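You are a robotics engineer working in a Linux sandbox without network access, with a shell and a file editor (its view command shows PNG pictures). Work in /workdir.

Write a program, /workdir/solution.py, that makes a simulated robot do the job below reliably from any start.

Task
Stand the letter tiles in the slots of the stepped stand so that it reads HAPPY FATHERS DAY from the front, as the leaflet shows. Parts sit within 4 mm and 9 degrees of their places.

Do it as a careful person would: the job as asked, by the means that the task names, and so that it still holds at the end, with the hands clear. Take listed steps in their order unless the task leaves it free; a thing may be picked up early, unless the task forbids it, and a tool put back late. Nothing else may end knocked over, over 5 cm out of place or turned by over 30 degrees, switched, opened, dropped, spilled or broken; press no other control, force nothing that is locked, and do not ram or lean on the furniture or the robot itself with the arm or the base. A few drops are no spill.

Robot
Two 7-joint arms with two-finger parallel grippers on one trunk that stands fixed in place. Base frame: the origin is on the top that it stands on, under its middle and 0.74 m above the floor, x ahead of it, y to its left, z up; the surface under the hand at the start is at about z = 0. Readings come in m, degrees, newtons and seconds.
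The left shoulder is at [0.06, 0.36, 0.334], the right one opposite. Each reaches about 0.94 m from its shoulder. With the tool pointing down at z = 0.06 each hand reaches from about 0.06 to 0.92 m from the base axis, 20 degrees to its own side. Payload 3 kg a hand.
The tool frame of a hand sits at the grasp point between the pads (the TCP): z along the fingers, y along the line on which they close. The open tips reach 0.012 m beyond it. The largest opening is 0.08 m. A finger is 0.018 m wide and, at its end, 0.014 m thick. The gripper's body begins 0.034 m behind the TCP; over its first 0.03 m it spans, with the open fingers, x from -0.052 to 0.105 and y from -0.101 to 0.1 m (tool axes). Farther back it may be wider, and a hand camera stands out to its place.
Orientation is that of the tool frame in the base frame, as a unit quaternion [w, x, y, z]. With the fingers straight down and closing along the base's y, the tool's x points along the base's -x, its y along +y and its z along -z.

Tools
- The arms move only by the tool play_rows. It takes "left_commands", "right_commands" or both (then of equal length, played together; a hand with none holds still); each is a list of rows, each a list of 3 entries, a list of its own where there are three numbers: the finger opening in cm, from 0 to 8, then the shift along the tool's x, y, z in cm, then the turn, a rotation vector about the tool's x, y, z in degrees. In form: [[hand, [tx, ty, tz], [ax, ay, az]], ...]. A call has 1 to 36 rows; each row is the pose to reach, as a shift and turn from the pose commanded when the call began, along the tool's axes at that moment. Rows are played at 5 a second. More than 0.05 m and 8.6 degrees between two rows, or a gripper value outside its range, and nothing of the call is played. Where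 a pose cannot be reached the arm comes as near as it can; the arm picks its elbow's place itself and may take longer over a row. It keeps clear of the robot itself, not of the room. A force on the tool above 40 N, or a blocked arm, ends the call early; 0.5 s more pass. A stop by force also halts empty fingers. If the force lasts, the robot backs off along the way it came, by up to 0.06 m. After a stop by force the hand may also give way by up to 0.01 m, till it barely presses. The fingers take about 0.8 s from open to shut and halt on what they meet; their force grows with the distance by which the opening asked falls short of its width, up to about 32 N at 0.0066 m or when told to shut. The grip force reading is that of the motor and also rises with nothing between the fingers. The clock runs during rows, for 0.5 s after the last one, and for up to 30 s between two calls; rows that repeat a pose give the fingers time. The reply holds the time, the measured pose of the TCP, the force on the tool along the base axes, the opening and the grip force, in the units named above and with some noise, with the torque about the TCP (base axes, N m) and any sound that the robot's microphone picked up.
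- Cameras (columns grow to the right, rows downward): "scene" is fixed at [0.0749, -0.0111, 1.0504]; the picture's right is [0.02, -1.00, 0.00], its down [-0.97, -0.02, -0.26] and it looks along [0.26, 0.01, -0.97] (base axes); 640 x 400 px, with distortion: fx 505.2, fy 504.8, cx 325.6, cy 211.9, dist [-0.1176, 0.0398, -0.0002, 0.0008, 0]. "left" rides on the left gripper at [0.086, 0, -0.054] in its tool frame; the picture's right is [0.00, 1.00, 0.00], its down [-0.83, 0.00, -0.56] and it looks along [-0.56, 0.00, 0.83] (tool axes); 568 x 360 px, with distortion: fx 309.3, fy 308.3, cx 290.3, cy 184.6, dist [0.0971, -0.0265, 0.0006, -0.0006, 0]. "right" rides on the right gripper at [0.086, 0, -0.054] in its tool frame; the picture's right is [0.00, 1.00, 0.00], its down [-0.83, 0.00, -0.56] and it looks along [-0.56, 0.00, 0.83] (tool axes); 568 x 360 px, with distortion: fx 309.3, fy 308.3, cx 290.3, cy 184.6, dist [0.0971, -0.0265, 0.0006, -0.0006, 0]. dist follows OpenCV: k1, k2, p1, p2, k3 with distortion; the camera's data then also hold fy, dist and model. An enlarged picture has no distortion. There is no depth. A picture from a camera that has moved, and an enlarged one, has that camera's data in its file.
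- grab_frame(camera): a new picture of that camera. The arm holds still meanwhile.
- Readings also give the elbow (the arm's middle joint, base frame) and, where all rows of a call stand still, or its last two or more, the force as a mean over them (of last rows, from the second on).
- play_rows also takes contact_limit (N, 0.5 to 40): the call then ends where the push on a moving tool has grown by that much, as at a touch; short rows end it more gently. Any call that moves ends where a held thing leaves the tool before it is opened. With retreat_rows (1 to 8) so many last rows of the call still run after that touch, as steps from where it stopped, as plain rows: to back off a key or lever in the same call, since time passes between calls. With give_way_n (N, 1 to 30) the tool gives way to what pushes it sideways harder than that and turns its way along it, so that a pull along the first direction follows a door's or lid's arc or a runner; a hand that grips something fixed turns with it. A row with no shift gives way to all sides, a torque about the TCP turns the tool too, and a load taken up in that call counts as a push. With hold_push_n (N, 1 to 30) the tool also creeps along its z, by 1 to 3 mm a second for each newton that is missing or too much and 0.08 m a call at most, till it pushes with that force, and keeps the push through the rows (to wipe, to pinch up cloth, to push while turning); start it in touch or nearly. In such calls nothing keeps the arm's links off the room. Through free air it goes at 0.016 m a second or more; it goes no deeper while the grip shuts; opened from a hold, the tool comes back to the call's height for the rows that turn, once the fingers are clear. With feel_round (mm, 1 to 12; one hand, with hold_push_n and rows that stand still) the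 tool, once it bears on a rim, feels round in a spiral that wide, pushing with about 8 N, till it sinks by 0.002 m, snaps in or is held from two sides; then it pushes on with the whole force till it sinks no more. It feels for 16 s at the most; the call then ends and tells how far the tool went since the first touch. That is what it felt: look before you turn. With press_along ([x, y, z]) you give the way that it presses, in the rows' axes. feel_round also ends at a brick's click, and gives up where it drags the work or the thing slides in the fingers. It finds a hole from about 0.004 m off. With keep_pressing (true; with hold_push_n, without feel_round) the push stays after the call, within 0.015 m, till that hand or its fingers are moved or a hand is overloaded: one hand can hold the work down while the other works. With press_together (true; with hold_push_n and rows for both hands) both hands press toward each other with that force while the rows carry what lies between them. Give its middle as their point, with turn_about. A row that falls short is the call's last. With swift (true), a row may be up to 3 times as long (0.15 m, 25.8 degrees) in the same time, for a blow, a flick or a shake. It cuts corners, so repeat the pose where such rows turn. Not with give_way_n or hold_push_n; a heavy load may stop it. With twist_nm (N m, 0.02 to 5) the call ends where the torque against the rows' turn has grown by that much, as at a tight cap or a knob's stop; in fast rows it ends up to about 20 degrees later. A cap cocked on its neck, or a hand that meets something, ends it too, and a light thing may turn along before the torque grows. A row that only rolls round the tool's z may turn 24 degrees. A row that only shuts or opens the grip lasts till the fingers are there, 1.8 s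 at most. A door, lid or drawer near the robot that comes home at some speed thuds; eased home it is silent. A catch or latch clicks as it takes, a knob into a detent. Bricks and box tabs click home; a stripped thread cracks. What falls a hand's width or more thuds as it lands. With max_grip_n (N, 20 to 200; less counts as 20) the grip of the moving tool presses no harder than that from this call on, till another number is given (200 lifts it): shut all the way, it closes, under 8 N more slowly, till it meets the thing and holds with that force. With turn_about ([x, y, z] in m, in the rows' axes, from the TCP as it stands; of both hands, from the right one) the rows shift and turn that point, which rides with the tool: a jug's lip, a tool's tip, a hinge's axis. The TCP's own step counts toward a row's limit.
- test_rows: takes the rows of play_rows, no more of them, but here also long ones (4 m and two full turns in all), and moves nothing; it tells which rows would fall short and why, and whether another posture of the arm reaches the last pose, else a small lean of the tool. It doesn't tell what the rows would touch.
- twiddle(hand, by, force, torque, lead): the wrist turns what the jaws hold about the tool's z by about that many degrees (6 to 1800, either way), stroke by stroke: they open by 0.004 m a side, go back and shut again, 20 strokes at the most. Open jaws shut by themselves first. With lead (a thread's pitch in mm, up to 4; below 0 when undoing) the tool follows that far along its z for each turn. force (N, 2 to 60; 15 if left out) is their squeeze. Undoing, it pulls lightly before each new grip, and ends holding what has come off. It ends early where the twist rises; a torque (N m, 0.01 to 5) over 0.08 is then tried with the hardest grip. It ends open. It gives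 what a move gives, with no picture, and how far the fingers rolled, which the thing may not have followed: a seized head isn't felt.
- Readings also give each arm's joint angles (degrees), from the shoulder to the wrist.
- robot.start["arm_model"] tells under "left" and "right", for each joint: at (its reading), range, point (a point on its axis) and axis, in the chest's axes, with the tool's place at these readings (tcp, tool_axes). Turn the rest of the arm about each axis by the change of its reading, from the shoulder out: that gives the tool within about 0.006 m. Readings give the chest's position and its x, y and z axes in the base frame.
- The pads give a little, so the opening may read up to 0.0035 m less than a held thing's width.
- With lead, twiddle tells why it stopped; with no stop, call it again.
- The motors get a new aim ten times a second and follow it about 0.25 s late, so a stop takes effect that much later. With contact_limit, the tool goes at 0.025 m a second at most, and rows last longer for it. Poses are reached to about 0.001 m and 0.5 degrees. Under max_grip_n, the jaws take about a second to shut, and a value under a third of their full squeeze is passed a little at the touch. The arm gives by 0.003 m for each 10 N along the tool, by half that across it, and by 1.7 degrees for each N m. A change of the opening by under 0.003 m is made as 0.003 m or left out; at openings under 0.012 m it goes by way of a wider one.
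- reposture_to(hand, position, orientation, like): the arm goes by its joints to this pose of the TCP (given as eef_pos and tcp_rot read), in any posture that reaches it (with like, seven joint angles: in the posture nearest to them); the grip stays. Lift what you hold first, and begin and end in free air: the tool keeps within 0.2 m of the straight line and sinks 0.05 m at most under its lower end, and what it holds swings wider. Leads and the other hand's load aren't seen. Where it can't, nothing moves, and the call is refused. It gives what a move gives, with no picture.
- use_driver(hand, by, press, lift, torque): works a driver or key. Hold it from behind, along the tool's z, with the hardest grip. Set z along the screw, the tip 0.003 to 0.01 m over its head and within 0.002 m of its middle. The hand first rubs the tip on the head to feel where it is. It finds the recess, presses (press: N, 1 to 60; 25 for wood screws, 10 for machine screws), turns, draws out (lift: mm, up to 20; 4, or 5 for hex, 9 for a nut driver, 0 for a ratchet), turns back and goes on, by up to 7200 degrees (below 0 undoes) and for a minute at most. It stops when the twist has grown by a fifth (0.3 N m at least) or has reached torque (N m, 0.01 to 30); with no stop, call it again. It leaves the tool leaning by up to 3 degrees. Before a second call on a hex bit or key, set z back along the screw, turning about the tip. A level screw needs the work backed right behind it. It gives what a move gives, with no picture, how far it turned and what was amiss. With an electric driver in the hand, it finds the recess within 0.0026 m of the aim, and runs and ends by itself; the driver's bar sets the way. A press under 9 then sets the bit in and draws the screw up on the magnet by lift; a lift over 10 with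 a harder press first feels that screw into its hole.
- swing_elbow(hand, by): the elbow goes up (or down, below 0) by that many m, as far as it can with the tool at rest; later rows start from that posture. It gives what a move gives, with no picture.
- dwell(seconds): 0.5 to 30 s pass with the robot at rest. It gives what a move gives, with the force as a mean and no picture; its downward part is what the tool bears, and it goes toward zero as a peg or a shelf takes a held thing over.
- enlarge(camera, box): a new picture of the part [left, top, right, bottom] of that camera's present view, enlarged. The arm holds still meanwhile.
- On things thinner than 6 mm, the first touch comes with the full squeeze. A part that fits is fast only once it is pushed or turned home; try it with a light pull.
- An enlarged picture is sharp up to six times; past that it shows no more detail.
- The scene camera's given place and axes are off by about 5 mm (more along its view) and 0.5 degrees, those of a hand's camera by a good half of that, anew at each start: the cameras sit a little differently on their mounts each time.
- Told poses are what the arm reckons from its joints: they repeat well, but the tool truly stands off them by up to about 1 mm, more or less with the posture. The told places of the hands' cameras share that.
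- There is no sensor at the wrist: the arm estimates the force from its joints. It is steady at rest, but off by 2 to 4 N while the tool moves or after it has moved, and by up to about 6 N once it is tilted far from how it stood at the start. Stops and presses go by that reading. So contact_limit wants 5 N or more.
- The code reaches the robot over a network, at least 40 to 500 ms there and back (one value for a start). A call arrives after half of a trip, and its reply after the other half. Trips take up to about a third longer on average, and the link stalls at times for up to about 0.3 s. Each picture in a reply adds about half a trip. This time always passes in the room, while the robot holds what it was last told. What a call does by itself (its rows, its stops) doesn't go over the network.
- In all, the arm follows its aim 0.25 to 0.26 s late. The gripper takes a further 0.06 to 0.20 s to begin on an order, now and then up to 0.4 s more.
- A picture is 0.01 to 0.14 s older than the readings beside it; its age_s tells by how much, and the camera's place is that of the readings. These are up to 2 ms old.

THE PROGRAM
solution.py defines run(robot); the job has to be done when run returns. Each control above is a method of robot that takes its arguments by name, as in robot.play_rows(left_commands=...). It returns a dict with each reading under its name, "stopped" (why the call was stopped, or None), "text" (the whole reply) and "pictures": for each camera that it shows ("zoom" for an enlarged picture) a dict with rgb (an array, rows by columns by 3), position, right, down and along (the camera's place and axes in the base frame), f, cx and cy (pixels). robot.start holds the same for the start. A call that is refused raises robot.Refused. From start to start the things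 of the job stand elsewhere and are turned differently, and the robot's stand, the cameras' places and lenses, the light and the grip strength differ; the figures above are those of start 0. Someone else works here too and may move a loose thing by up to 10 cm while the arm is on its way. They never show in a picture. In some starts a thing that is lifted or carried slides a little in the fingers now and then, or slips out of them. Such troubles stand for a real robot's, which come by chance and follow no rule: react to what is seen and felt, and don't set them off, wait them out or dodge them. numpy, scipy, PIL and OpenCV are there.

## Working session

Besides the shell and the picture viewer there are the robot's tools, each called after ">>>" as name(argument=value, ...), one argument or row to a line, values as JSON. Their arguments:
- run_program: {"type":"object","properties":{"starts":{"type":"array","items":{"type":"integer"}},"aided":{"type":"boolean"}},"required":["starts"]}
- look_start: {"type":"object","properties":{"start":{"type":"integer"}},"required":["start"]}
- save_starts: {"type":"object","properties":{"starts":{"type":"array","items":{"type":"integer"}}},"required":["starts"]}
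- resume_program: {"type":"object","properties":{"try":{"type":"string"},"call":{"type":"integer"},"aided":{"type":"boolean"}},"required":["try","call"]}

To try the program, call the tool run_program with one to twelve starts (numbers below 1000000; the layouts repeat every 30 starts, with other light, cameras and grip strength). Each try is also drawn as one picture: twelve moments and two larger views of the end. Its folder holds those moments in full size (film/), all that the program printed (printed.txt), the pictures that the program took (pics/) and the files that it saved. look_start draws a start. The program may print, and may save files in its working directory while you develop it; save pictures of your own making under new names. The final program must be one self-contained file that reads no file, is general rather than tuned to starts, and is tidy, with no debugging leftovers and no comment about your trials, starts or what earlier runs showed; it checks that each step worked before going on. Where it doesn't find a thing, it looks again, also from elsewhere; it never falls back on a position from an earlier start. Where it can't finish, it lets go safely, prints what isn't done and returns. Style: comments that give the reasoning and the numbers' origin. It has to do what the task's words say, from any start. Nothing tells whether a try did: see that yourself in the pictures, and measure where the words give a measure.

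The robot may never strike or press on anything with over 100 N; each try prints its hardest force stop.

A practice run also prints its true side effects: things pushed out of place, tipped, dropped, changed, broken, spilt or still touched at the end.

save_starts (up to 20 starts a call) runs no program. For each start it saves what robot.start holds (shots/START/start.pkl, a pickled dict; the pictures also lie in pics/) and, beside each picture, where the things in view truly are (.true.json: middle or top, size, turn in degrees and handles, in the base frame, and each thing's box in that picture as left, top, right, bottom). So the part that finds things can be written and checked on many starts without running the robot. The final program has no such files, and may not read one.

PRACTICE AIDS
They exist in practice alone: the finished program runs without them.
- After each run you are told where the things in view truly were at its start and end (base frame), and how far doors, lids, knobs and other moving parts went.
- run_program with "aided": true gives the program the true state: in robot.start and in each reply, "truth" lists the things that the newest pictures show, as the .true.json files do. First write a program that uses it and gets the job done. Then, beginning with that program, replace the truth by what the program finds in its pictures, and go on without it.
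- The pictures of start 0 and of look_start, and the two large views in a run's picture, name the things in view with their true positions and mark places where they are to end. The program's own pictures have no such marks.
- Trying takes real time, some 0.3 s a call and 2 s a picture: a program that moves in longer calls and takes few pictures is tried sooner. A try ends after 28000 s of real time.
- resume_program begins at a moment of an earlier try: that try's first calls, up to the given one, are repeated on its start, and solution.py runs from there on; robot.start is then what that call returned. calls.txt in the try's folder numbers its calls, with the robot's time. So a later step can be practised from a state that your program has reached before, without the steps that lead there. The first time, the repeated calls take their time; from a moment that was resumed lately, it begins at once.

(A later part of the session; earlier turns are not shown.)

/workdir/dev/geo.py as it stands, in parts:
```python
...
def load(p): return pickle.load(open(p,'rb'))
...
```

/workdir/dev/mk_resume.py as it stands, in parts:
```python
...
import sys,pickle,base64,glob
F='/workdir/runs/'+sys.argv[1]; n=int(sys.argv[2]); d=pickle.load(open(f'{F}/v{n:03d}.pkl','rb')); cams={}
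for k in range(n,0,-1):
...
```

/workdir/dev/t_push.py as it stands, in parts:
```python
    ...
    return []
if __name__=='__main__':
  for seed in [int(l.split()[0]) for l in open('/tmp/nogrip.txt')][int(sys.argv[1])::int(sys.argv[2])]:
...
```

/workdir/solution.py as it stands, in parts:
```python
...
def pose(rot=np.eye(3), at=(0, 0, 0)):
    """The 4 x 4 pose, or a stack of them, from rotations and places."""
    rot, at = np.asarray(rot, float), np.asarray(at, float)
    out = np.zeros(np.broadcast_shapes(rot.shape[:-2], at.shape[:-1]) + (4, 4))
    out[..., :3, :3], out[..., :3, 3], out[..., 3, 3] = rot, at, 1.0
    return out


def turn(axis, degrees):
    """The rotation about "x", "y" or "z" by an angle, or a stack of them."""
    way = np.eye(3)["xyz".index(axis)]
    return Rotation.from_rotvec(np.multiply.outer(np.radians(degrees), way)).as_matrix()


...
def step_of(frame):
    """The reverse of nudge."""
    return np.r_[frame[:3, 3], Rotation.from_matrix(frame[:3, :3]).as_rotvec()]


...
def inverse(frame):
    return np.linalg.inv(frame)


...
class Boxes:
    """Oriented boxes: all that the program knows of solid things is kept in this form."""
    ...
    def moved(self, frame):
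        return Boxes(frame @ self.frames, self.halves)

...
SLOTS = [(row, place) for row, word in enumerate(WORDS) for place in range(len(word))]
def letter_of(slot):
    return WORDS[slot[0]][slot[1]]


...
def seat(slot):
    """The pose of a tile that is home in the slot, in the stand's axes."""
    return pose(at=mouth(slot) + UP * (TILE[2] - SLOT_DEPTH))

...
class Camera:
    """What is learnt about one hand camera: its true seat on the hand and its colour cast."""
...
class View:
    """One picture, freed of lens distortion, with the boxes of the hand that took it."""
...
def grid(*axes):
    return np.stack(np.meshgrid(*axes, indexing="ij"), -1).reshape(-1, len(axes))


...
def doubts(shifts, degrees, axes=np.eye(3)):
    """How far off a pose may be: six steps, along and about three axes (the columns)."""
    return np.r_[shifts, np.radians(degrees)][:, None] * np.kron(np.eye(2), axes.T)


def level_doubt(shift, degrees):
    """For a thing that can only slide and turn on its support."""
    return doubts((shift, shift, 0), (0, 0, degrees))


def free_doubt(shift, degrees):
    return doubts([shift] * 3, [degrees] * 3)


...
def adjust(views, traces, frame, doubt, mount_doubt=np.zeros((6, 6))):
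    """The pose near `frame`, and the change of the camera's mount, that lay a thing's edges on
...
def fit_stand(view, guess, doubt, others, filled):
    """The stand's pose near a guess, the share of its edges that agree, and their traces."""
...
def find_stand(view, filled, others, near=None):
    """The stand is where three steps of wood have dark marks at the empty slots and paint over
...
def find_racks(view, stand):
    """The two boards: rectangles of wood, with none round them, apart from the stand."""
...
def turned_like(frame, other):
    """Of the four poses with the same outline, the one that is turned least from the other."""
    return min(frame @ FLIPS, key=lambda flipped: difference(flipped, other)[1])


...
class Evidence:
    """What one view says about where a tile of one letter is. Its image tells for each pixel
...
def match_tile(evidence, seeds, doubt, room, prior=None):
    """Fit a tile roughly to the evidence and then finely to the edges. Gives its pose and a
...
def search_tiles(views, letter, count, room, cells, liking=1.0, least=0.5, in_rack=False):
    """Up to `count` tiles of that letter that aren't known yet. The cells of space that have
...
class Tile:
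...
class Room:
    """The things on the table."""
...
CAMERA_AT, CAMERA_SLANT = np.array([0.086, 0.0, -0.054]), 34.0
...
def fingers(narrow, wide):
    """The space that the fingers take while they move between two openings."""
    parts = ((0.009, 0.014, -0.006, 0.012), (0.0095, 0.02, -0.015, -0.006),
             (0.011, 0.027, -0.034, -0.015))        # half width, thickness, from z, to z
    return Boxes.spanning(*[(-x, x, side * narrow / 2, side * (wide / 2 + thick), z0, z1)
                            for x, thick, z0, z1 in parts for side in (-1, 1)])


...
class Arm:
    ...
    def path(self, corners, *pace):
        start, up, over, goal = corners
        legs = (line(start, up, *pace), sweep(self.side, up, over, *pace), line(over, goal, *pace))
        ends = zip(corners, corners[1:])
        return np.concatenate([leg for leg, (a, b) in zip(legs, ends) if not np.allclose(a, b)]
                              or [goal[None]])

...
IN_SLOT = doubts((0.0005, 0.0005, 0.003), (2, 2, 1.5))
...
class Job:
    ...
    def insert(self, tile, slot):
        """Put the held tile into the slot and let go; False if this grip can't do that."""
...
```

View /tmp/ends.png

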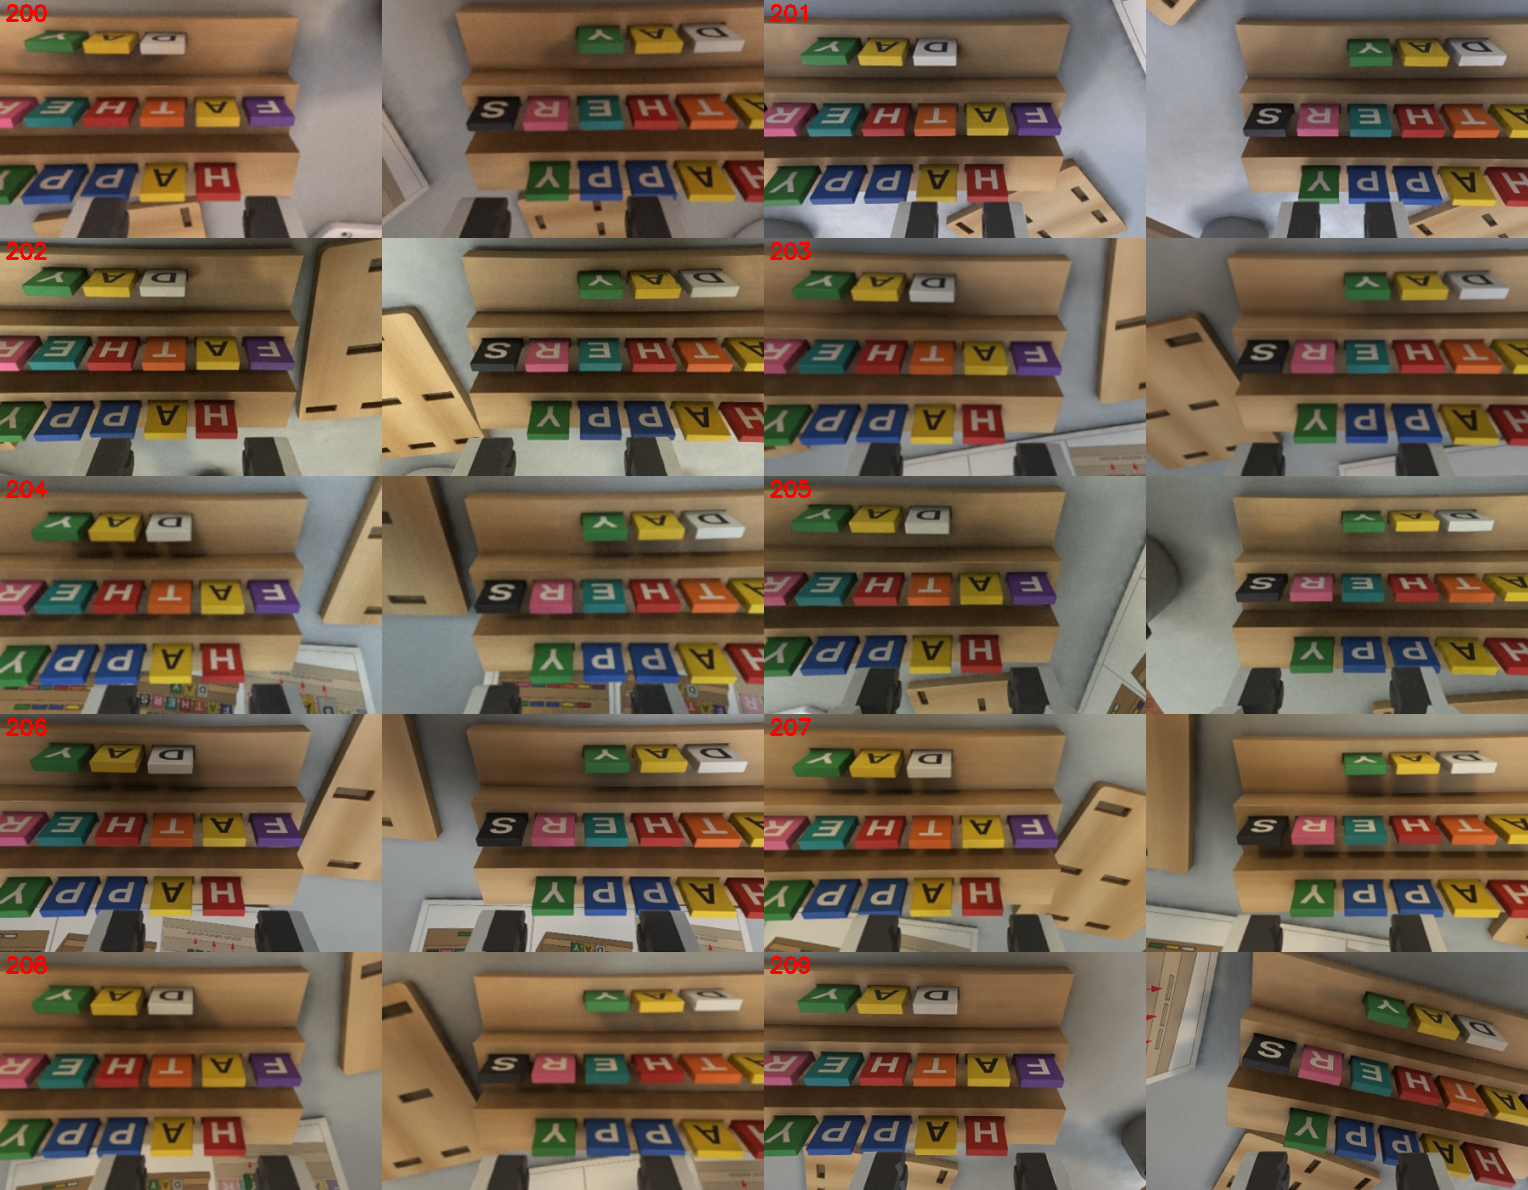

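```bash
cd /workdir && cat > dev/measure.py <<'E'
import numpy as np,sys
sys.path.insert(0,'/workdir')
from solution import *
def check(name,txt):
    v=np.array(txt.replace(';',' ').split(),float).reshape(-1,4)
    st=pose(turn('z',v[0,3]),(v[0,0],v[0,1],0)); worst=[0,0]; used=set()
    for L,t in zip("HAPPYFATHERSDAY",v[1:]):
        d={s:np.linalg.norm((st@seat(s))[:3,3]-t[:3]) for s in SLOTS if letter_of(s)==L}
        s=min(d,key=d.get); used.add(s)
        worst=np.maximum(worst,[d[s]*1000,abs((t[3]-v[0,3]+180)%360-180)])
    print(name,len(used),'slots, worst %.1f mm %.0f deg'%tuple(worst))
if __name__=='__main__':
    for l in sys.stdin:
        if l.strip(): check(*l.split(':'))
E
python dev/measure.py <<'E'
200: .278 .043 .039 -8; .204 .092 .089 -8; .198 .047 .061 -8; .323 .076 .089 -8; .284 .081 .089 -8; .31 -.016 .033 -8; .159 .052 .061 -8; .271 -.01 .033 -8; .238 .041 .061 -8; .277 .036 .061 -8; .316 .03 .061 -8; .356 .025 .061 -8; .396 .019 .061 -8; .231 -.004 .033 -8; .244 .087 .089 -8; .362 .07 .089 -8
201: .348 .069 .039 141; .388 -.011 .089 141; .382 .11 .033 140; .324 .039 .089 141; .293 .064 .089 141; .262 .089 .089 142; .447 0 .061 141; .416 .024 .061 141; .384 .05 .061 142; .354 .074 .061 142; .323 .1 .061 141; .291 .125 .061 141; .259 .15 .061 141; .414 .085 .033 141; .356 .014 .089 141; .351 .136 .033 142
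202: .343 .039 .039 82; .294 -.035 .089 82; .34 -.042 .061 82; .311 .083 .089 82; .306 .044 .089 82; .317 .123 .089 81; .334 -.081 .061 81; .3 .004 .089 82; .345 -.002 .061 82; .35 .038 .061 82; .357 .077 .061 82; .362 .117 .061 82; .368 .157 .061 81; .391 -.008 .033 82; .396 .031 .033 82; .402 .071 .033 82
203: .241 .05 .039 -104; .298 .117 .089 -104; .288 .079 .089 -104; .278 .04 .089 -104; .268 .001 .089 -104; .259 -.037 .089 -104; .263 .168 .061 -104; .253 .13 .061 -104; .243 .09 .061 -104; .234 .052 .061 -104; .224 .013 .061 -104; .213 -.026 .061 -104; .204 -.065 .061 -104; .199 .102 .033 -104; .189 .063 .033 -104; .179 .024 .033 -104
204: .378 .043 .039 -88; .413 .125 .089 -88; .368 .123 .061 -88; .416 .044 .089 -88; .417 .004 .089 -88; .419 -.036 .089 -88; .366 .163 .061 -88; .324 .042 .033 -88; .369 .083 .061 -88; .37 .043 .061 -88; .371 .003 .061 -88; .373 -.037 .061 -88; .374 -.077 .061 -88; .323 .082 .033 -88; .415 .085 .089 -88; .326 .002 .033 -88
205: .273 -.032 .039 172; .274 -.024 .061 172; .281 .022 .033 172; .228 -.064 .089 172; .268 -.069 .089 172; .189 -.058 .089 172; .393 -.04 .061 172; .308 -.075 .089 172; .314 -.03 .061 172; .347 -.08 .089 172; .234 -.018 .061 172; .195 -.012 .061 172; .155 -.007 .061 173; .32 .016 .033 172; .353 -.034 .061 172; .241 .027 .033 172
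206: .369 .018 .039 -83; .398 .102 .089 -83; .352 .096 .061 -83; .412 -.017 .089 -83; .407 .022 .089 -83; .417 -.057 .089 -83; .347 .136 .061 -83; .316 .011 .033 -83; .357 .057 .061 -83; .361 .018 .061 -84; .366 -.023 .061 -83; .371 -.062 .061 -83; .376 -.102 .061 -83; .312 .051 .033 -83; .403 .062 .089 -83; .321 -.029 .033 -83
207: .305 .013 .039 -74; .297 .012 .061 -74; .274 .088 .061 -73; .352 -.015 .089 -74; .341 .025 .089 -74; .364 -.053 .089 -74; .263 .127 .061 -74; .253 -.002 .033 -74; .286 .05 .061 -74; .318 .101 .089 -74; .308 -.027 .061 -74; .319 -.065 .061 -74; .33 -.104 .061 -74; .242 .037 .033 -74; .33 .062 .089 -74; .264 -.04 .033 -73
208: .346 0 .039 -106; .404 .067 .089 -105; .36 .079 .061 -106; .372 -.048 .089 -106; .383 -.011 .089 -106; .361 -.087 .089 -105; .371 .118 .061 -106; .295 .014 .033 -105; .349 .04 .061 -105; .338 .003 .061 -105; .328 -.036 .061 -105; .317 -.075 .061 -106; .306 -.113 .061 -105; .305 .054 .033 -106; .394 .028 .089 -106; .283 -.024 .033 -106
209: .342 -.045 .039 16; .255 -.029 .089 15; .356 -.096 .033 16; .37 .002 .089 16; .332 -.008 .089 16; .395 -.085 .033 16; .229 -.084 .061 16; .267 -.074 .061 16; .306 -.063 .061 16; .345 -.053 .061 16; .382 -.041 .061 15; .422 -.031 .061 15; .46 -.02 .061 16; .318 -.108 .033 16; .293 -.019 .089 16; .409 .014 .089 16
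E
rm -rf __pycache__
for s in 200 201 202 206; do echo == $s; grep -v -E "test_rows|play_rows$|grab_frame$" runs/030_start$s/calls.txt | cut -c1-160 | head -20; ls runs/030_start$s/pics/*.png | wc -l; done
```

```text
200 15 slots, worst 1.1 mm 0 deg
201 15 slots, worst 1.7 mm 1 deg
202 15 slots, worst 0.9 mm 1 deg
203 15 slots, worst 1.6 mm 0 deg
204 15 slots, worst 1.0 mm 0 deg
205 15 slots, worst 1.3 mm 1 deg
206 15 slots, worst 1.5 mm 1 deg
207 15 slots, worst 1.6 mm 1 deg
208 15 slots, worst 1.3 mm 1 deg
209 15 slots, worst 1.8 mm 1 deg
== 200
3 3.9 s reposture_to
17 20.6 s reposture_to
88 136.6 s reposture_to
240 425.0 s reposture_to
264 464.5 s reposture_to
316 557.2 s reposture_to
93
== 201
3 3.9 s reposture_to
29 39.6 s reposture_to
98 170.2 s reposture_to
162 293.3 s reposture_to
171 320.1 s reposture_to
197 373.1 s reposture_to
222 417.4 s reposture_to
260 490.0 s reposture_to
307 580.6 s reposture_to
368 701.1 s reposture_to
446 855.1 s reposture_to
474 917.9 s reposture_to
538 1071.8 s reposture_to
619 1244.2 s reposture_to
107
== 202
3 4.5 s reposture_to
17 24.7 s reposture_to
127 249.7 s reposture_to
156 308.9 s reposture_to
208 421.5 s reposture_to
238 483.3 s reposture_to
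264 538.5 s reposture_to
289 592.7 s reposture_to
352 730.2 s reposture_to
461 978.1 s reposture_to
490 1050.4 s reposture_to
88
== 206
3 3.1 s reposture_to
14 16.6 s reposture_to
166 254.0 s reposture_to
210 345.1 s reposture_to
95
```

```bash
cd /workdir && cat > dev/contact.py <<'E'
# contact.py DIR from to : contact sheet of a try's pictures
import sys,glob,re,cv2,numpy as np
f=sorted(glob.glob(f'runs/{sys.argv[1]}/pics/*.png'),key=lambda p:int(re.findall(r'(\d+)_',p.split('/')[-1])[0]))[int(sys.argv[2]):int(sys.argv[3])]
ims=[]
for p in f:
    i=cv2.resize(cv2.imread(p),(379,240),interpolation=cv2.INTER_AREA); cv2.putText(i,p.split('/')[-1][:-4],(5,20),0,0.6,(0,0,255),2); ims.append(i)
while len(ims)%4: ims.append(ims[0]*0)
cv2.imwrite('/tmp/c.png',np.vstack([np.hstack(ims[i:i+4]) for i in range(0,len(ims),4)]))
E
python dev/contact.py 030_start206 26 42
```

```text
(no output)
```

View /tmp/c.png

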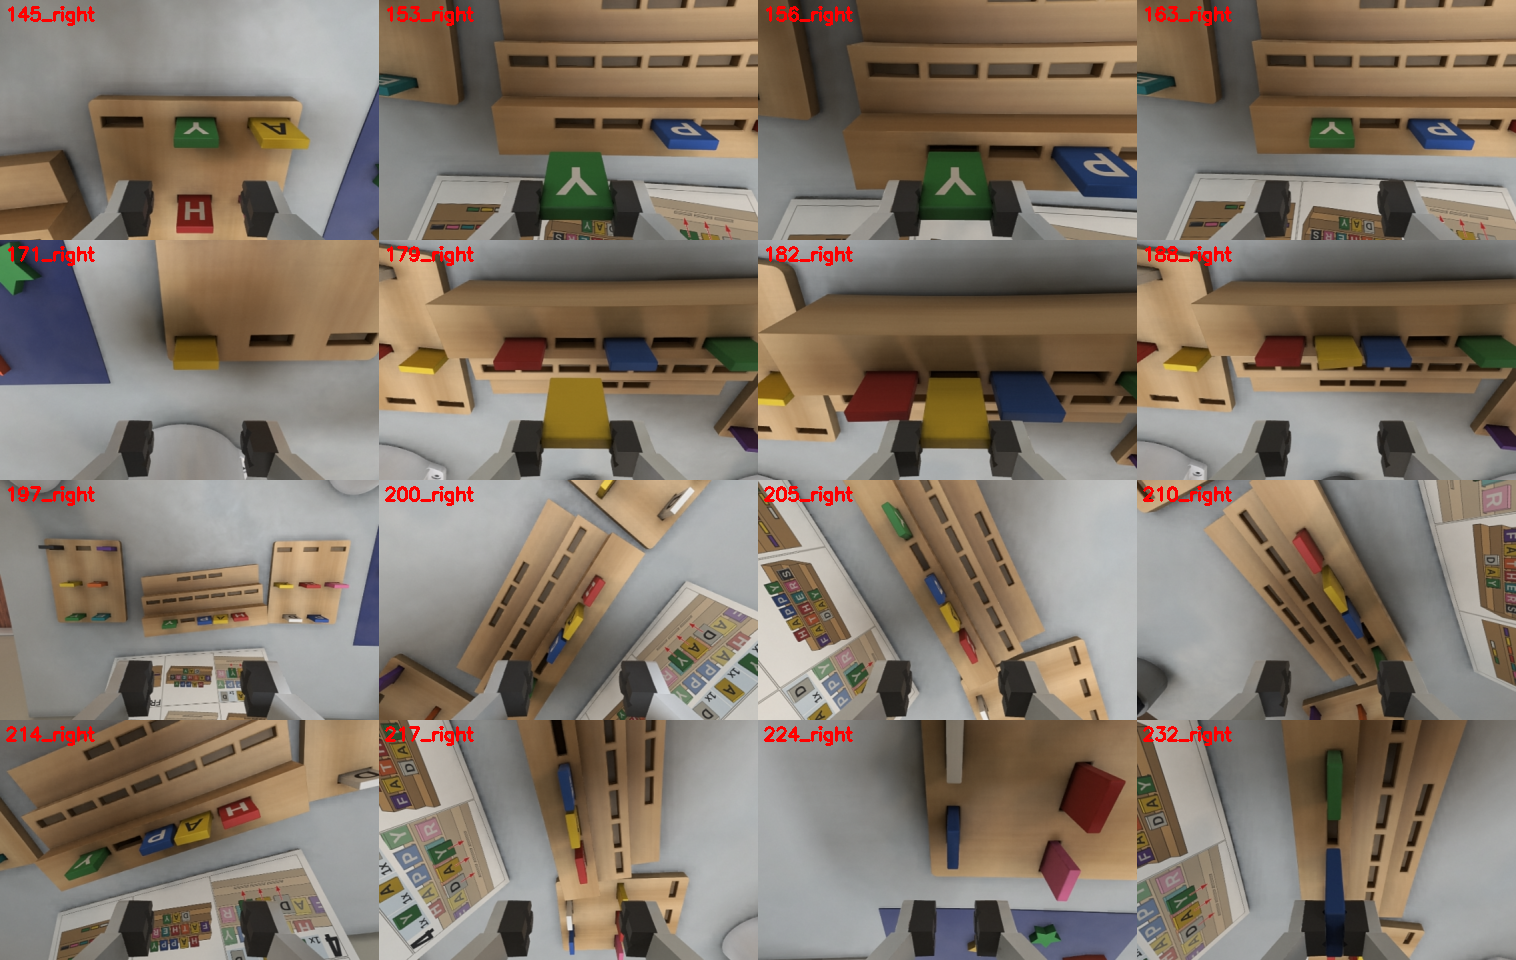

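```bash
cd /workdir && python dev/contact.py 030_start206 42 58 && cp /tmp/c.png /tmp/c2.png && python - <<'E'
import cv2,numpy as np
d='/workdir/runs/030_start206/pics/'
ims=[cv2.resize(cv2.imread(d+n+'_right.png')[90:300,170:420],None,fx=2,fy=2,interpolation=cv2.INTER_CUBIC) for n in('182','188','214')]
cv2.imwrite('/tmp/z.png',np.hstack(ims))
E
```

```text
(no output)
```

View /tmp/c2.png

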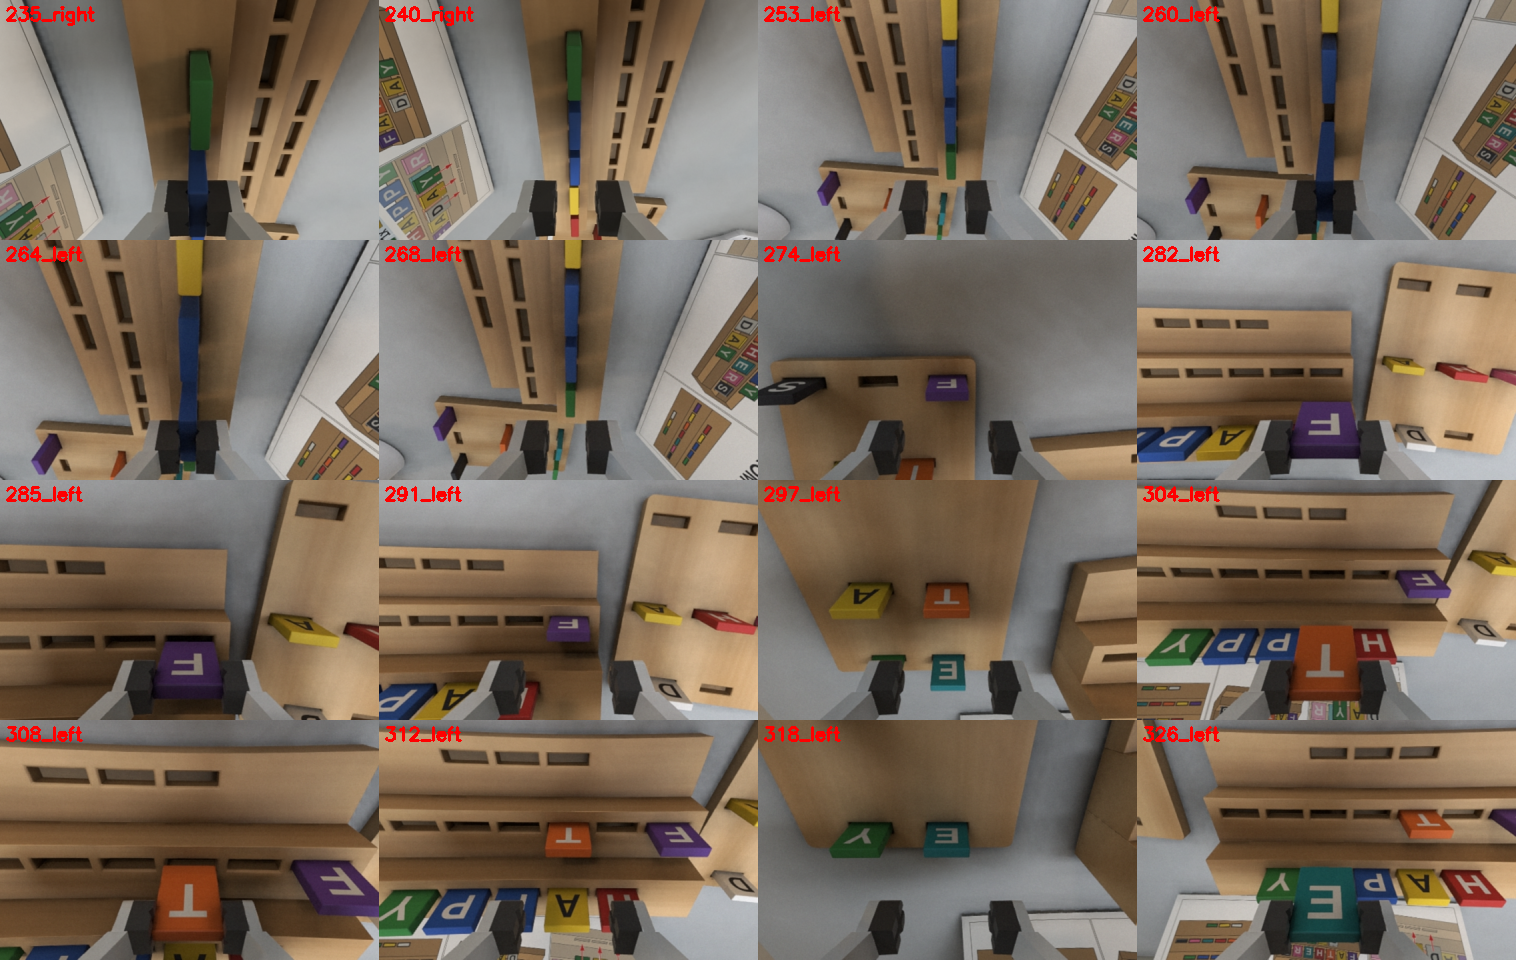

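View /tmp/z.png

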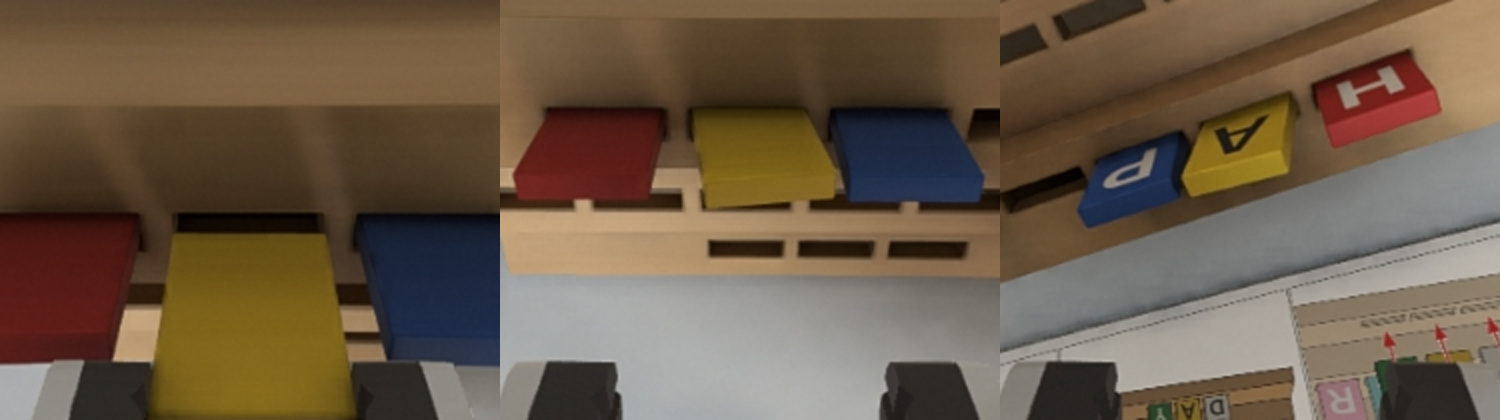

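```bash
cd /workdir && ls runs/030_start206/pics/*.png | sed 's/.*\///' | tr '\n' ' ' | cut -c1-700; echo; cat runs/030_start206/pics/214_right.json; echo; sed -n 1,60p dev/debug.py | cut -c1-220
```

```text
000_left.png 000_right.png 000_scene.png 009_right.png 013_right.png 020_right.png 023_right.png 027_right.png 030_right.png 034_right.png 037_right.png 048_left.png 052_left.png 055_left.png 059_left.png 062_left.png 066_left.png 069_left.png 084_right.png 093_right.png 096_right.png 101_right.png 115_left.png 123_left.png 127_left.png 131_left.png 145_right.png 153_right.png 156_right.png 163_right.png 171_right.png 179_right.png 182_right.png 188_right.png 197_right.png 200_right.png 205_right.png 210_right.png 214_right.png 217_right.png 224_right.png 232_right.png 235_right.png 240_right.png 253_left.png 260_left.png 264_left.png 268_left.png 274_left.png 282_left.png 285_left.png 291_l

{"position": [0.317, 0.0823, 0.2767], "right": [0.2436, 0.9698, -0.0001], "down": [0.8451, -0.2123, 0.4907], "along": [0.4759, -0.1196, -0.8713], "f": 309.3, "cx": 290.3, "cy": 184.6, "fy": 308.3, "dist": [0.0971, -0.0265, 0.0006, -0.0006, 0], "model": "radial", "age_s": 0.093}


# ======================= development logging only (never in the final file) =======================
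import time as _time, traceback as _tb, pickle as _pk
np.set_printoptions(precision=1, suppress=True, linewidth=200)
_LOG = open('log.txt', 'w'); _S = dict(n=0, clock=0, cpu=_time.process_time())
def _log(*a): print('%6.0f' % _S['clock'], *a, file=_LOG, flush=True)
def _d(a, b):
    s = step_of(inverse(a) @ b); return '%s %s' % (s[:3] * 1000, np.degrees(s[3:]))
def _P(T): return '%s z%s y%s' % ((T[:3, 3] * 1000).round(), (T[:3, 2] * 10).round(), (T[:3, 1] * 10).round())
def _wrap(owner, name, after):
    f = getattr(owner, name) if owner else globals()[name]
    def g(*a, **k):
        r = f(*a, **k); after(r, *a, **k); return r
    setattr(owner, name, g) if owner else globals().__setitem__(name, g)
class _Robot:
    def __init__(s, r): s.r = r; s.start = r.start; s.Refused = r.Refused
    def __getattr__(s, name):
        def call(**k):
            try: rep = getattr(s.r, name)(**k)
            except s.Refused as e: _log('  REFUSED', name, e); raise
            _S['clock'] = rep.get('clock', _S['clock']); _S['rep'] = rep
            if rep.get('stopped') or (rep.get('heard') and name == 'play_rows'): _log('  STOP', str(rep.get('stopped')).split('hand): ')[-1].replace('the force on the tool ', '')[:40], rep.get('heard'))
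            if name == 'play_rows' and 'short' in rep['text'] : _log('  SHORT', rep['text'][max(0, rep['text'].find('short') - 80):][:260].replace('\n', ' '))
            if name == 'test_rows' and 'fall short' in rep['text']: _log('  test:', rep['text'][:170].replace('\n', ' '))
            return rep
        return call
def _photo(v, arm):
    _S['n'] += 1; v.n = _S['n']; rep = _S['rep']; _S['truth'] = rep.get('truth')
    _pk.dump(dict(pic=rep['pictures'][arm.side], tool=arm.tool, width=arm.width, load=arm.load.frames, truth=rep.get('truth'), side=arm.side, mount=arm.camera.mount, cast=arm.camera.cast, room=_state(_S['job'].room)), op
def _state(room): return dict(stand=room.stand, racks=(room.racks.frames, room.racks.halves), leaflet=(room.leaflet.frames, room.leaflet.halves), spots=room.spots, unseen=(room.unseen.frames, room.unseen.halves), tiles=[
_wrap(Arm, 'photo', _photo)
def _play(r, arm, path, **k):
    if not r: _log('  play ended', _d(path[-1], arm.tool), _S['rep'][arm.side + '_contact_force'], _S['rep'][arm.side + '_joint angles'])
_wrap(Arm, 'play', _play)
_wrap(None, 'fit_stand', lambda r, v, g, *a: _log('  stand v%d %.2f' % (v.n, r[1]), _d(g, r[0])))
def _match(r, ev, seeds, doubt, room, prior=None):
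    _S['last'] = r
    if prior is not None: _log('  tile v%d %.2f' % (ev[0].view.n, r[1]), _d(prior, r[0]))
    elif len(room.tiles) == 15: _log('  match', [e.view.n for e in ev], '%.2f' % r[1], _P(r[0]))
    _pk.dump(r[0], open('v%03d_fit.pkl' % ev[0].view.n, 'wb'))
_wrap(None, 'match_tile', _match)
_wrap(None, 'search_tiles', lambda r, v, c, *a, **k: _log('search', c, ['%.2f %s' % (g, (f[:3, 3] * 1000).round()) for f, g in r]))
_wrap(Job, 'calibrate', lambda r, j, top: _log('calibrate', r, _d(np.eye(4), top.camera.mount), _P(j.room.stand), 'yaw %.2f' % yaw_of(j.room.stand[:3, 0])))
def _choose(r, j, slot):
    if r[1] is None: _log('CHOOSE none', slot, r[0] and _P(r[0].tile.frame)); return
    t, arm, (g, place, into) = r[0].tile, j.arm, r[1]; G = GRIPS[g]
    _log('CHOOSE', slot, t.letter, _P(t.frame), 'read' if t.read else '', arm.side, 'xyz'[abs(G[:3, 1]).argmax()], 'lean %.0f' % np.degrees(np.arccos(np.clip(-(t.frame @ G)[2, 2], -1, 1))), 'front' if (G[:3, :3] @ CAMERA
_wrap(Job, 'choose', _choose)
_wrap(Job, 'inspect', lambda r, j: _log('INSPECT', r))
_wrap(Job, 'claim', lambda r, j, t: _log('  claim', t.letter, t.slot, t.read))
def _true(f):
    ts = [t for t in _S.get('truth') or [] if 'tile' in t['name']]
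    if not ts: return ''
    t = min(ts, key=lambda t: np.linalg.norm(f[:3, 3] - t['centre']))
    return 'err %s tilt %.0f/%s' % (((f[:3, 3] - t['centre']) * 1000).round(), np.degrees(np.arccos(np.clip(f[2, 2], -1, 1))), t['tilt'])
_wrap(Job, 'find', lambda r, j, t: _log('FOUND', t.letter, _P(t.frame), t.read, _true(t.frame)))
_wrap(Job, 'shove', lambda r, j, p: _log('SHOVE', r, _P(p.tile.frame)))
_wrap(Arm, 'feel_round', lambda r, a: _log('  felt round'))
_rel = Job.release
```

```bash
cd /workdir && cat > dev/replay206.py <<'E'
import sys,json,cv2,numpy as np
sys.dont_write_bytecode=True
sys.path.insert(0,'/workdir')
from solution import *
np.set_printoptions(precision=1,suppress=True,linewidth=200)
D='/workdir/runs/030_start206/pics/'
cam={'left':Camera(),'right':Camera()}
def V(n,side='right',width=0.042):
    p=json.load(open(f'{D}{n:03d}_{side}.json')); p['rgb']=cv2.imread(f'{D}{n:03d}_{side}.png')[...,::-1].copy()
    told=pose(np.c_[p['right'],p['down'],p['along']],p['position'])
    tool=told@inverse(pose(np.c_[(0,1,0),(-.829,0,-.559),(-.559,0,.829)],CAMERA_AT))
    return View(p,cam[side],fingers(width-.001,width+.002).moved(tool))
room=Room()
def calib(ns,side):
    vs=[V(n,side,.08) for n in ns]; top=vs[0]
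    stand=fit_stand(top,find_stand(top,(),Boxes()),level_doubt(.004,2),Boxes(),())[0]
    tr=[fit_stand(v,find_stand(v,(),Boxes(),stand),free_doubt(.005,.5),Boxes(),())[2] for v in vs]
    stand,ch,sh=adjust(vs,tr,stand,level_doubt(.01,2),free_doubt(.004,.4)); cam[side].mount=ch; print(sh,stand[:3,3]*1000)
    room.stand=stand; return top
top=calib((9,20,23,27,30),'right'); room.racks=find_racks(top,room.stand)
for s in ((0,0),(0,2),(0,4)):
    t=Tile(letter_of(s),room.stand@seat(s)); t.slot=s; room.tiles.append(t)
home=room.stand@seat((0,1))
def d(f):
    s=step_of(inverse(home)@turned_like(f,home)); return s[:3]*1000,np.degrees(s[3:])
if __name__=='__main__':
    vs=[V(n) for n in (210,214,217)]
    cells=home[:3,3]+grid(*[np.arange(-0.03,0.03,0.004)]*3)
    for f,g in search_tiles(vs,'A',1,room,cells,least=.65): print('search',d(f),g)
    for grp in ((188,),(210,),(214,),(217,),(210,214,217),(232,),(240,)):
        ev=[Evidence(V(n),'A',room,0.18) for n in grp]
        for nm,db in (('free',free_doubt(.004,12)),('slot',IN_SLOT),('wedge',doubts((.002,.0005,.003),(2,8,1.5),home[:3,:3]))):
            f,g=match_tile(ev,np.repeat(home[None],6,0),db,room,home); print(grp,nm,d(f),'%.2f'%g)
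E
python dev/replay206.py
```

```text
Traceback (most recent call last):
  File "/workdir/dev/replay206.py", line 20, in <module>
    top=calib((9,20,23,27,30),'right'); room.racks=find_racks(top,room.stand)
  File "/workdir/dev/replay206.py", line 18, in calib
    stand,ch,sh=adjust(vs,tr,stand,level_doubt(.01,2),free_doubt(.004,.4)); cam[side].mount=ch; print(sh,stand[:3,3]*1000)
                ~~~~~~^^^^^^^^^^^^^^^^^^^^^^^^^^^^^^^^^^^^^^^^^^^^^^^^^^^^
  File "/workdir/solution.py", line 395, in adjust
    found, x = np.concatenate([t.found for t in traces]), np.zeros(13)
                               ^^^^^^^
AttributeError: 'list' object has no attribute 'found'. Did you mean: 'count'?
```

```bash
cd /workdir && sed -i 's/Boxes(),())\[2\] for v in vs/Boxes(),())[2][0] for v in vs/' dev/replay206.py && python dev/replay206.py
```

```text
0.9846804014791336 [368.9  18.6   0. ]
search (array([2.7, 0.4, 0.9]), array([-0.2,  8.2,  0.4])) 0.96875
(188,) free (array([2.9, 1.6, 1.1]), array([ 2.5,  9.6, -0.5])) 0.78
(188,) slot (array([ 1.1, -0.2,  3.1]), array([-1.2, -0.5,  1. ])) 0.36
(188,) wedge (array([ 3. ,  0.4, -0. ]), array([ 0.4,  9.1, -1.1])) 0.90
(210,) free (array([2.4, 0.6, 1.9]), array([-0.9,  7.6,  0.1])) 0.97
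(210,) slot (array([0.9, 1. , 5.3]), array([-2.2,  3.5,  1. ])) 0.74
(210,) wedge (array([2.9, 0.4, 1. ]), array([-1. ,  7.4,  0.2])) 0.94
(214,) free (array([3.6, 2.2, 0.2]), array([ 3.5,  6.3, -1.4])) 1.00
(214,) slot (array([ 1.5, -0.4,  4.5]), array([ 2. ,  4.1, -2.1])) 0.67
(214,) wedge (array([2.5, 0.2, 2.2]), array([0.8, 8.3, 0.5])) 0.97
(217,) free (array([-4. ,  0. , -3.3]), array([-2.7, 21.1,  2.2])) 0.90
(217,) slot (array([ 0.3,  0.4, -5.7]), array([-1.8,  1.3,  0.1])) 0.81
(217,) wedge (array([ 2.1,  0.3, -1.6]), array([-0.8,  5.7,  0.3])) 0.96
(210, 214, 217) free (array([2.6, 0.5, 0.8]), array([-0.1,  8.6,  0.3])) 0.96
(210, 214, 217) slot (array([2.4, 0.4, 0.7]), array([-0.2,  8.6,  0.1])) 0.97
(210, 214, 217) wedge (array([2.7, 0.4, 0.8]), array([-0.2,  8.5,  0.2])) 0.99
(232,) free (array([ 0.2,  1.2, -0.2]), array([ 1.9,  2.1, -6.1])) 0.25
(232,) slot (array([ 0. ,  1.2, -1. ]), array([0.4, 0.3, 2. ])) 0.47
(232,) wedge (array([ 1.1,  1. , -1.9]), array([-0.6,  4.3,  2.7])) 0.40
(240,) free (array([-1.1,  1.6, -0.7]), array([ 2.8, 10.5, -0.2])) 1.00
(240,) slot (array([-0. ,  1. , -0.1]), array([1.2, 0. , 0.4])) 0.91
(240,) wedge (array([-0.3,  0.9, -0.2]), array([ 1. , 10.2,  0.3])) 0.94
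```

```bash
cd /workdir && python - <<'E'
import glob,re,numpy as np
np.set_printoptions(precision=1,suppress=True,linewidth=200)
rel,ins=[],[]
for f in sorted(glob.glob('runs/02[2-9]_*/log.txt')+glob.glob('runs/02[2-9]_*/*/log.txt')):
    L=open(f).read().split('\n')
    def parse(l):
        m=re.search(r'tile v(\d+) ([\d.]+) \[(.*?)\] \[(.*?)\]',l)
        return m and (float(m[2]),np.linalg.norm(np.array(m[3].split(),float)),np.linalg.norm(np.array(m[4].split(),float)),f.split('/')[1],int(m[1]))
    for i,l in enumerate(L):
        if 'claim' in l and '(' in l:
            p=[parse(x) for x in L[max(0,i-2):i]]; p=[x for x in p if x]
            if p: rel.append(p[-1])
        if 'INSPECT True' in l:
            j=i-1
            while j>0 and ('tile v' in L[j] or 'stand v' in L[j] or 'test' in L[j]):
                if parse(L[j]): ins.append(parse(L[j]))
                j-=1
for n,a in(('release',rel),('inspect',ins)):
    v=np.array([x[:3] for x in a]); print(n,len(v),'far',np.percentile(v[:,1],[50,90,99,100]),'angle',np.percentile(v[:,2],[50,90,99,100]))
    print(sorted(a,key=lambda x:-x[2])[:8])
E
grep -h -A1 FOUND runs/02[2-9]_*/log.txt | grep -B1 "claim . (" | grep -v '^--' | cut -c1-170 | head -30
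```

```text
release 394 far [0.6 1.1 2.  2.7] angle [1.2 2.6 3.5 8. ]
[(0.93, np.float64(2.6645825188948455), np.float64(7.988742078700501), '024_start137', 114), (1.0, np.float64(0.6480740698407861), np.float64(3.6551333764994127), '022_start99', 33), (0.88, np.float64(1.1789826122551597), np.float64(3.5482389998420345), '022_start112', 23), (0.68, np.float64(0.7348469228349533), np.float64(3.52845575287547), '028_start148', 110), (1.0, np.float64(0.754983443527075), np.float64(3.507135583350036), '028_start145', 60), (1.0, np.float64(0.8306623862918076), np.float64(3.5014282800023193), '028_start147', 19), (0.98, np.float64(1.118033988749895), np.float64(3.3970575502926055), '024_start138', 19), (0.98, np.float64(0.8774964387392122), np.float64(3.3391615714128), '024_start141', 34)]
inspect 719 far [0.5 1.2 1.8 2.2] angle [1.4 2.9 4.2 5.1]
[(0.56, np.float64(1.70293863659264), np.float64(5.119570294468081), '023_start128', 132), (1.0, np.float64(1.9390719429665317), np.float64(4.5902069670114), '028_start146', 158), (1.0, np.float64(1.8466185312619388), np.float64(4.3737855457258075), '028_start146', 160), (0.95, np.float64(1.5524174696260022), np.float64(4.3737855457258075), '029_start147', 23), (0.97, np.float64(1.4247806848775009), np.float64(4.346262762420146), '029_start147', 23), (1.0, np.float64(1.407124727947029), np.float64(4.33589667773576), '022_start94', 81), (1.0, np.float64(1.268857754044952), np.float64(4.328972164382672), '022_start96', 86), (1.0, np.float64(1.8708286933869707), np.float64(4.249705872175156), '023_start134', 128)]
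  1036 FOUND A [396.  31.  33.] z[ 0.  0. 10.] y[-10.   1.   0.] True err [-1. -0.  0.] tilt 0/0
  1036   claim A (2, 1) True
  1548 FOUND A [390.   1.  33.] z[ 0.  0. 10.] y[-9.  3.  0.] True err [-0.  0.  0.] tilt 0/0
  1548   claim A (2, 1) True
```

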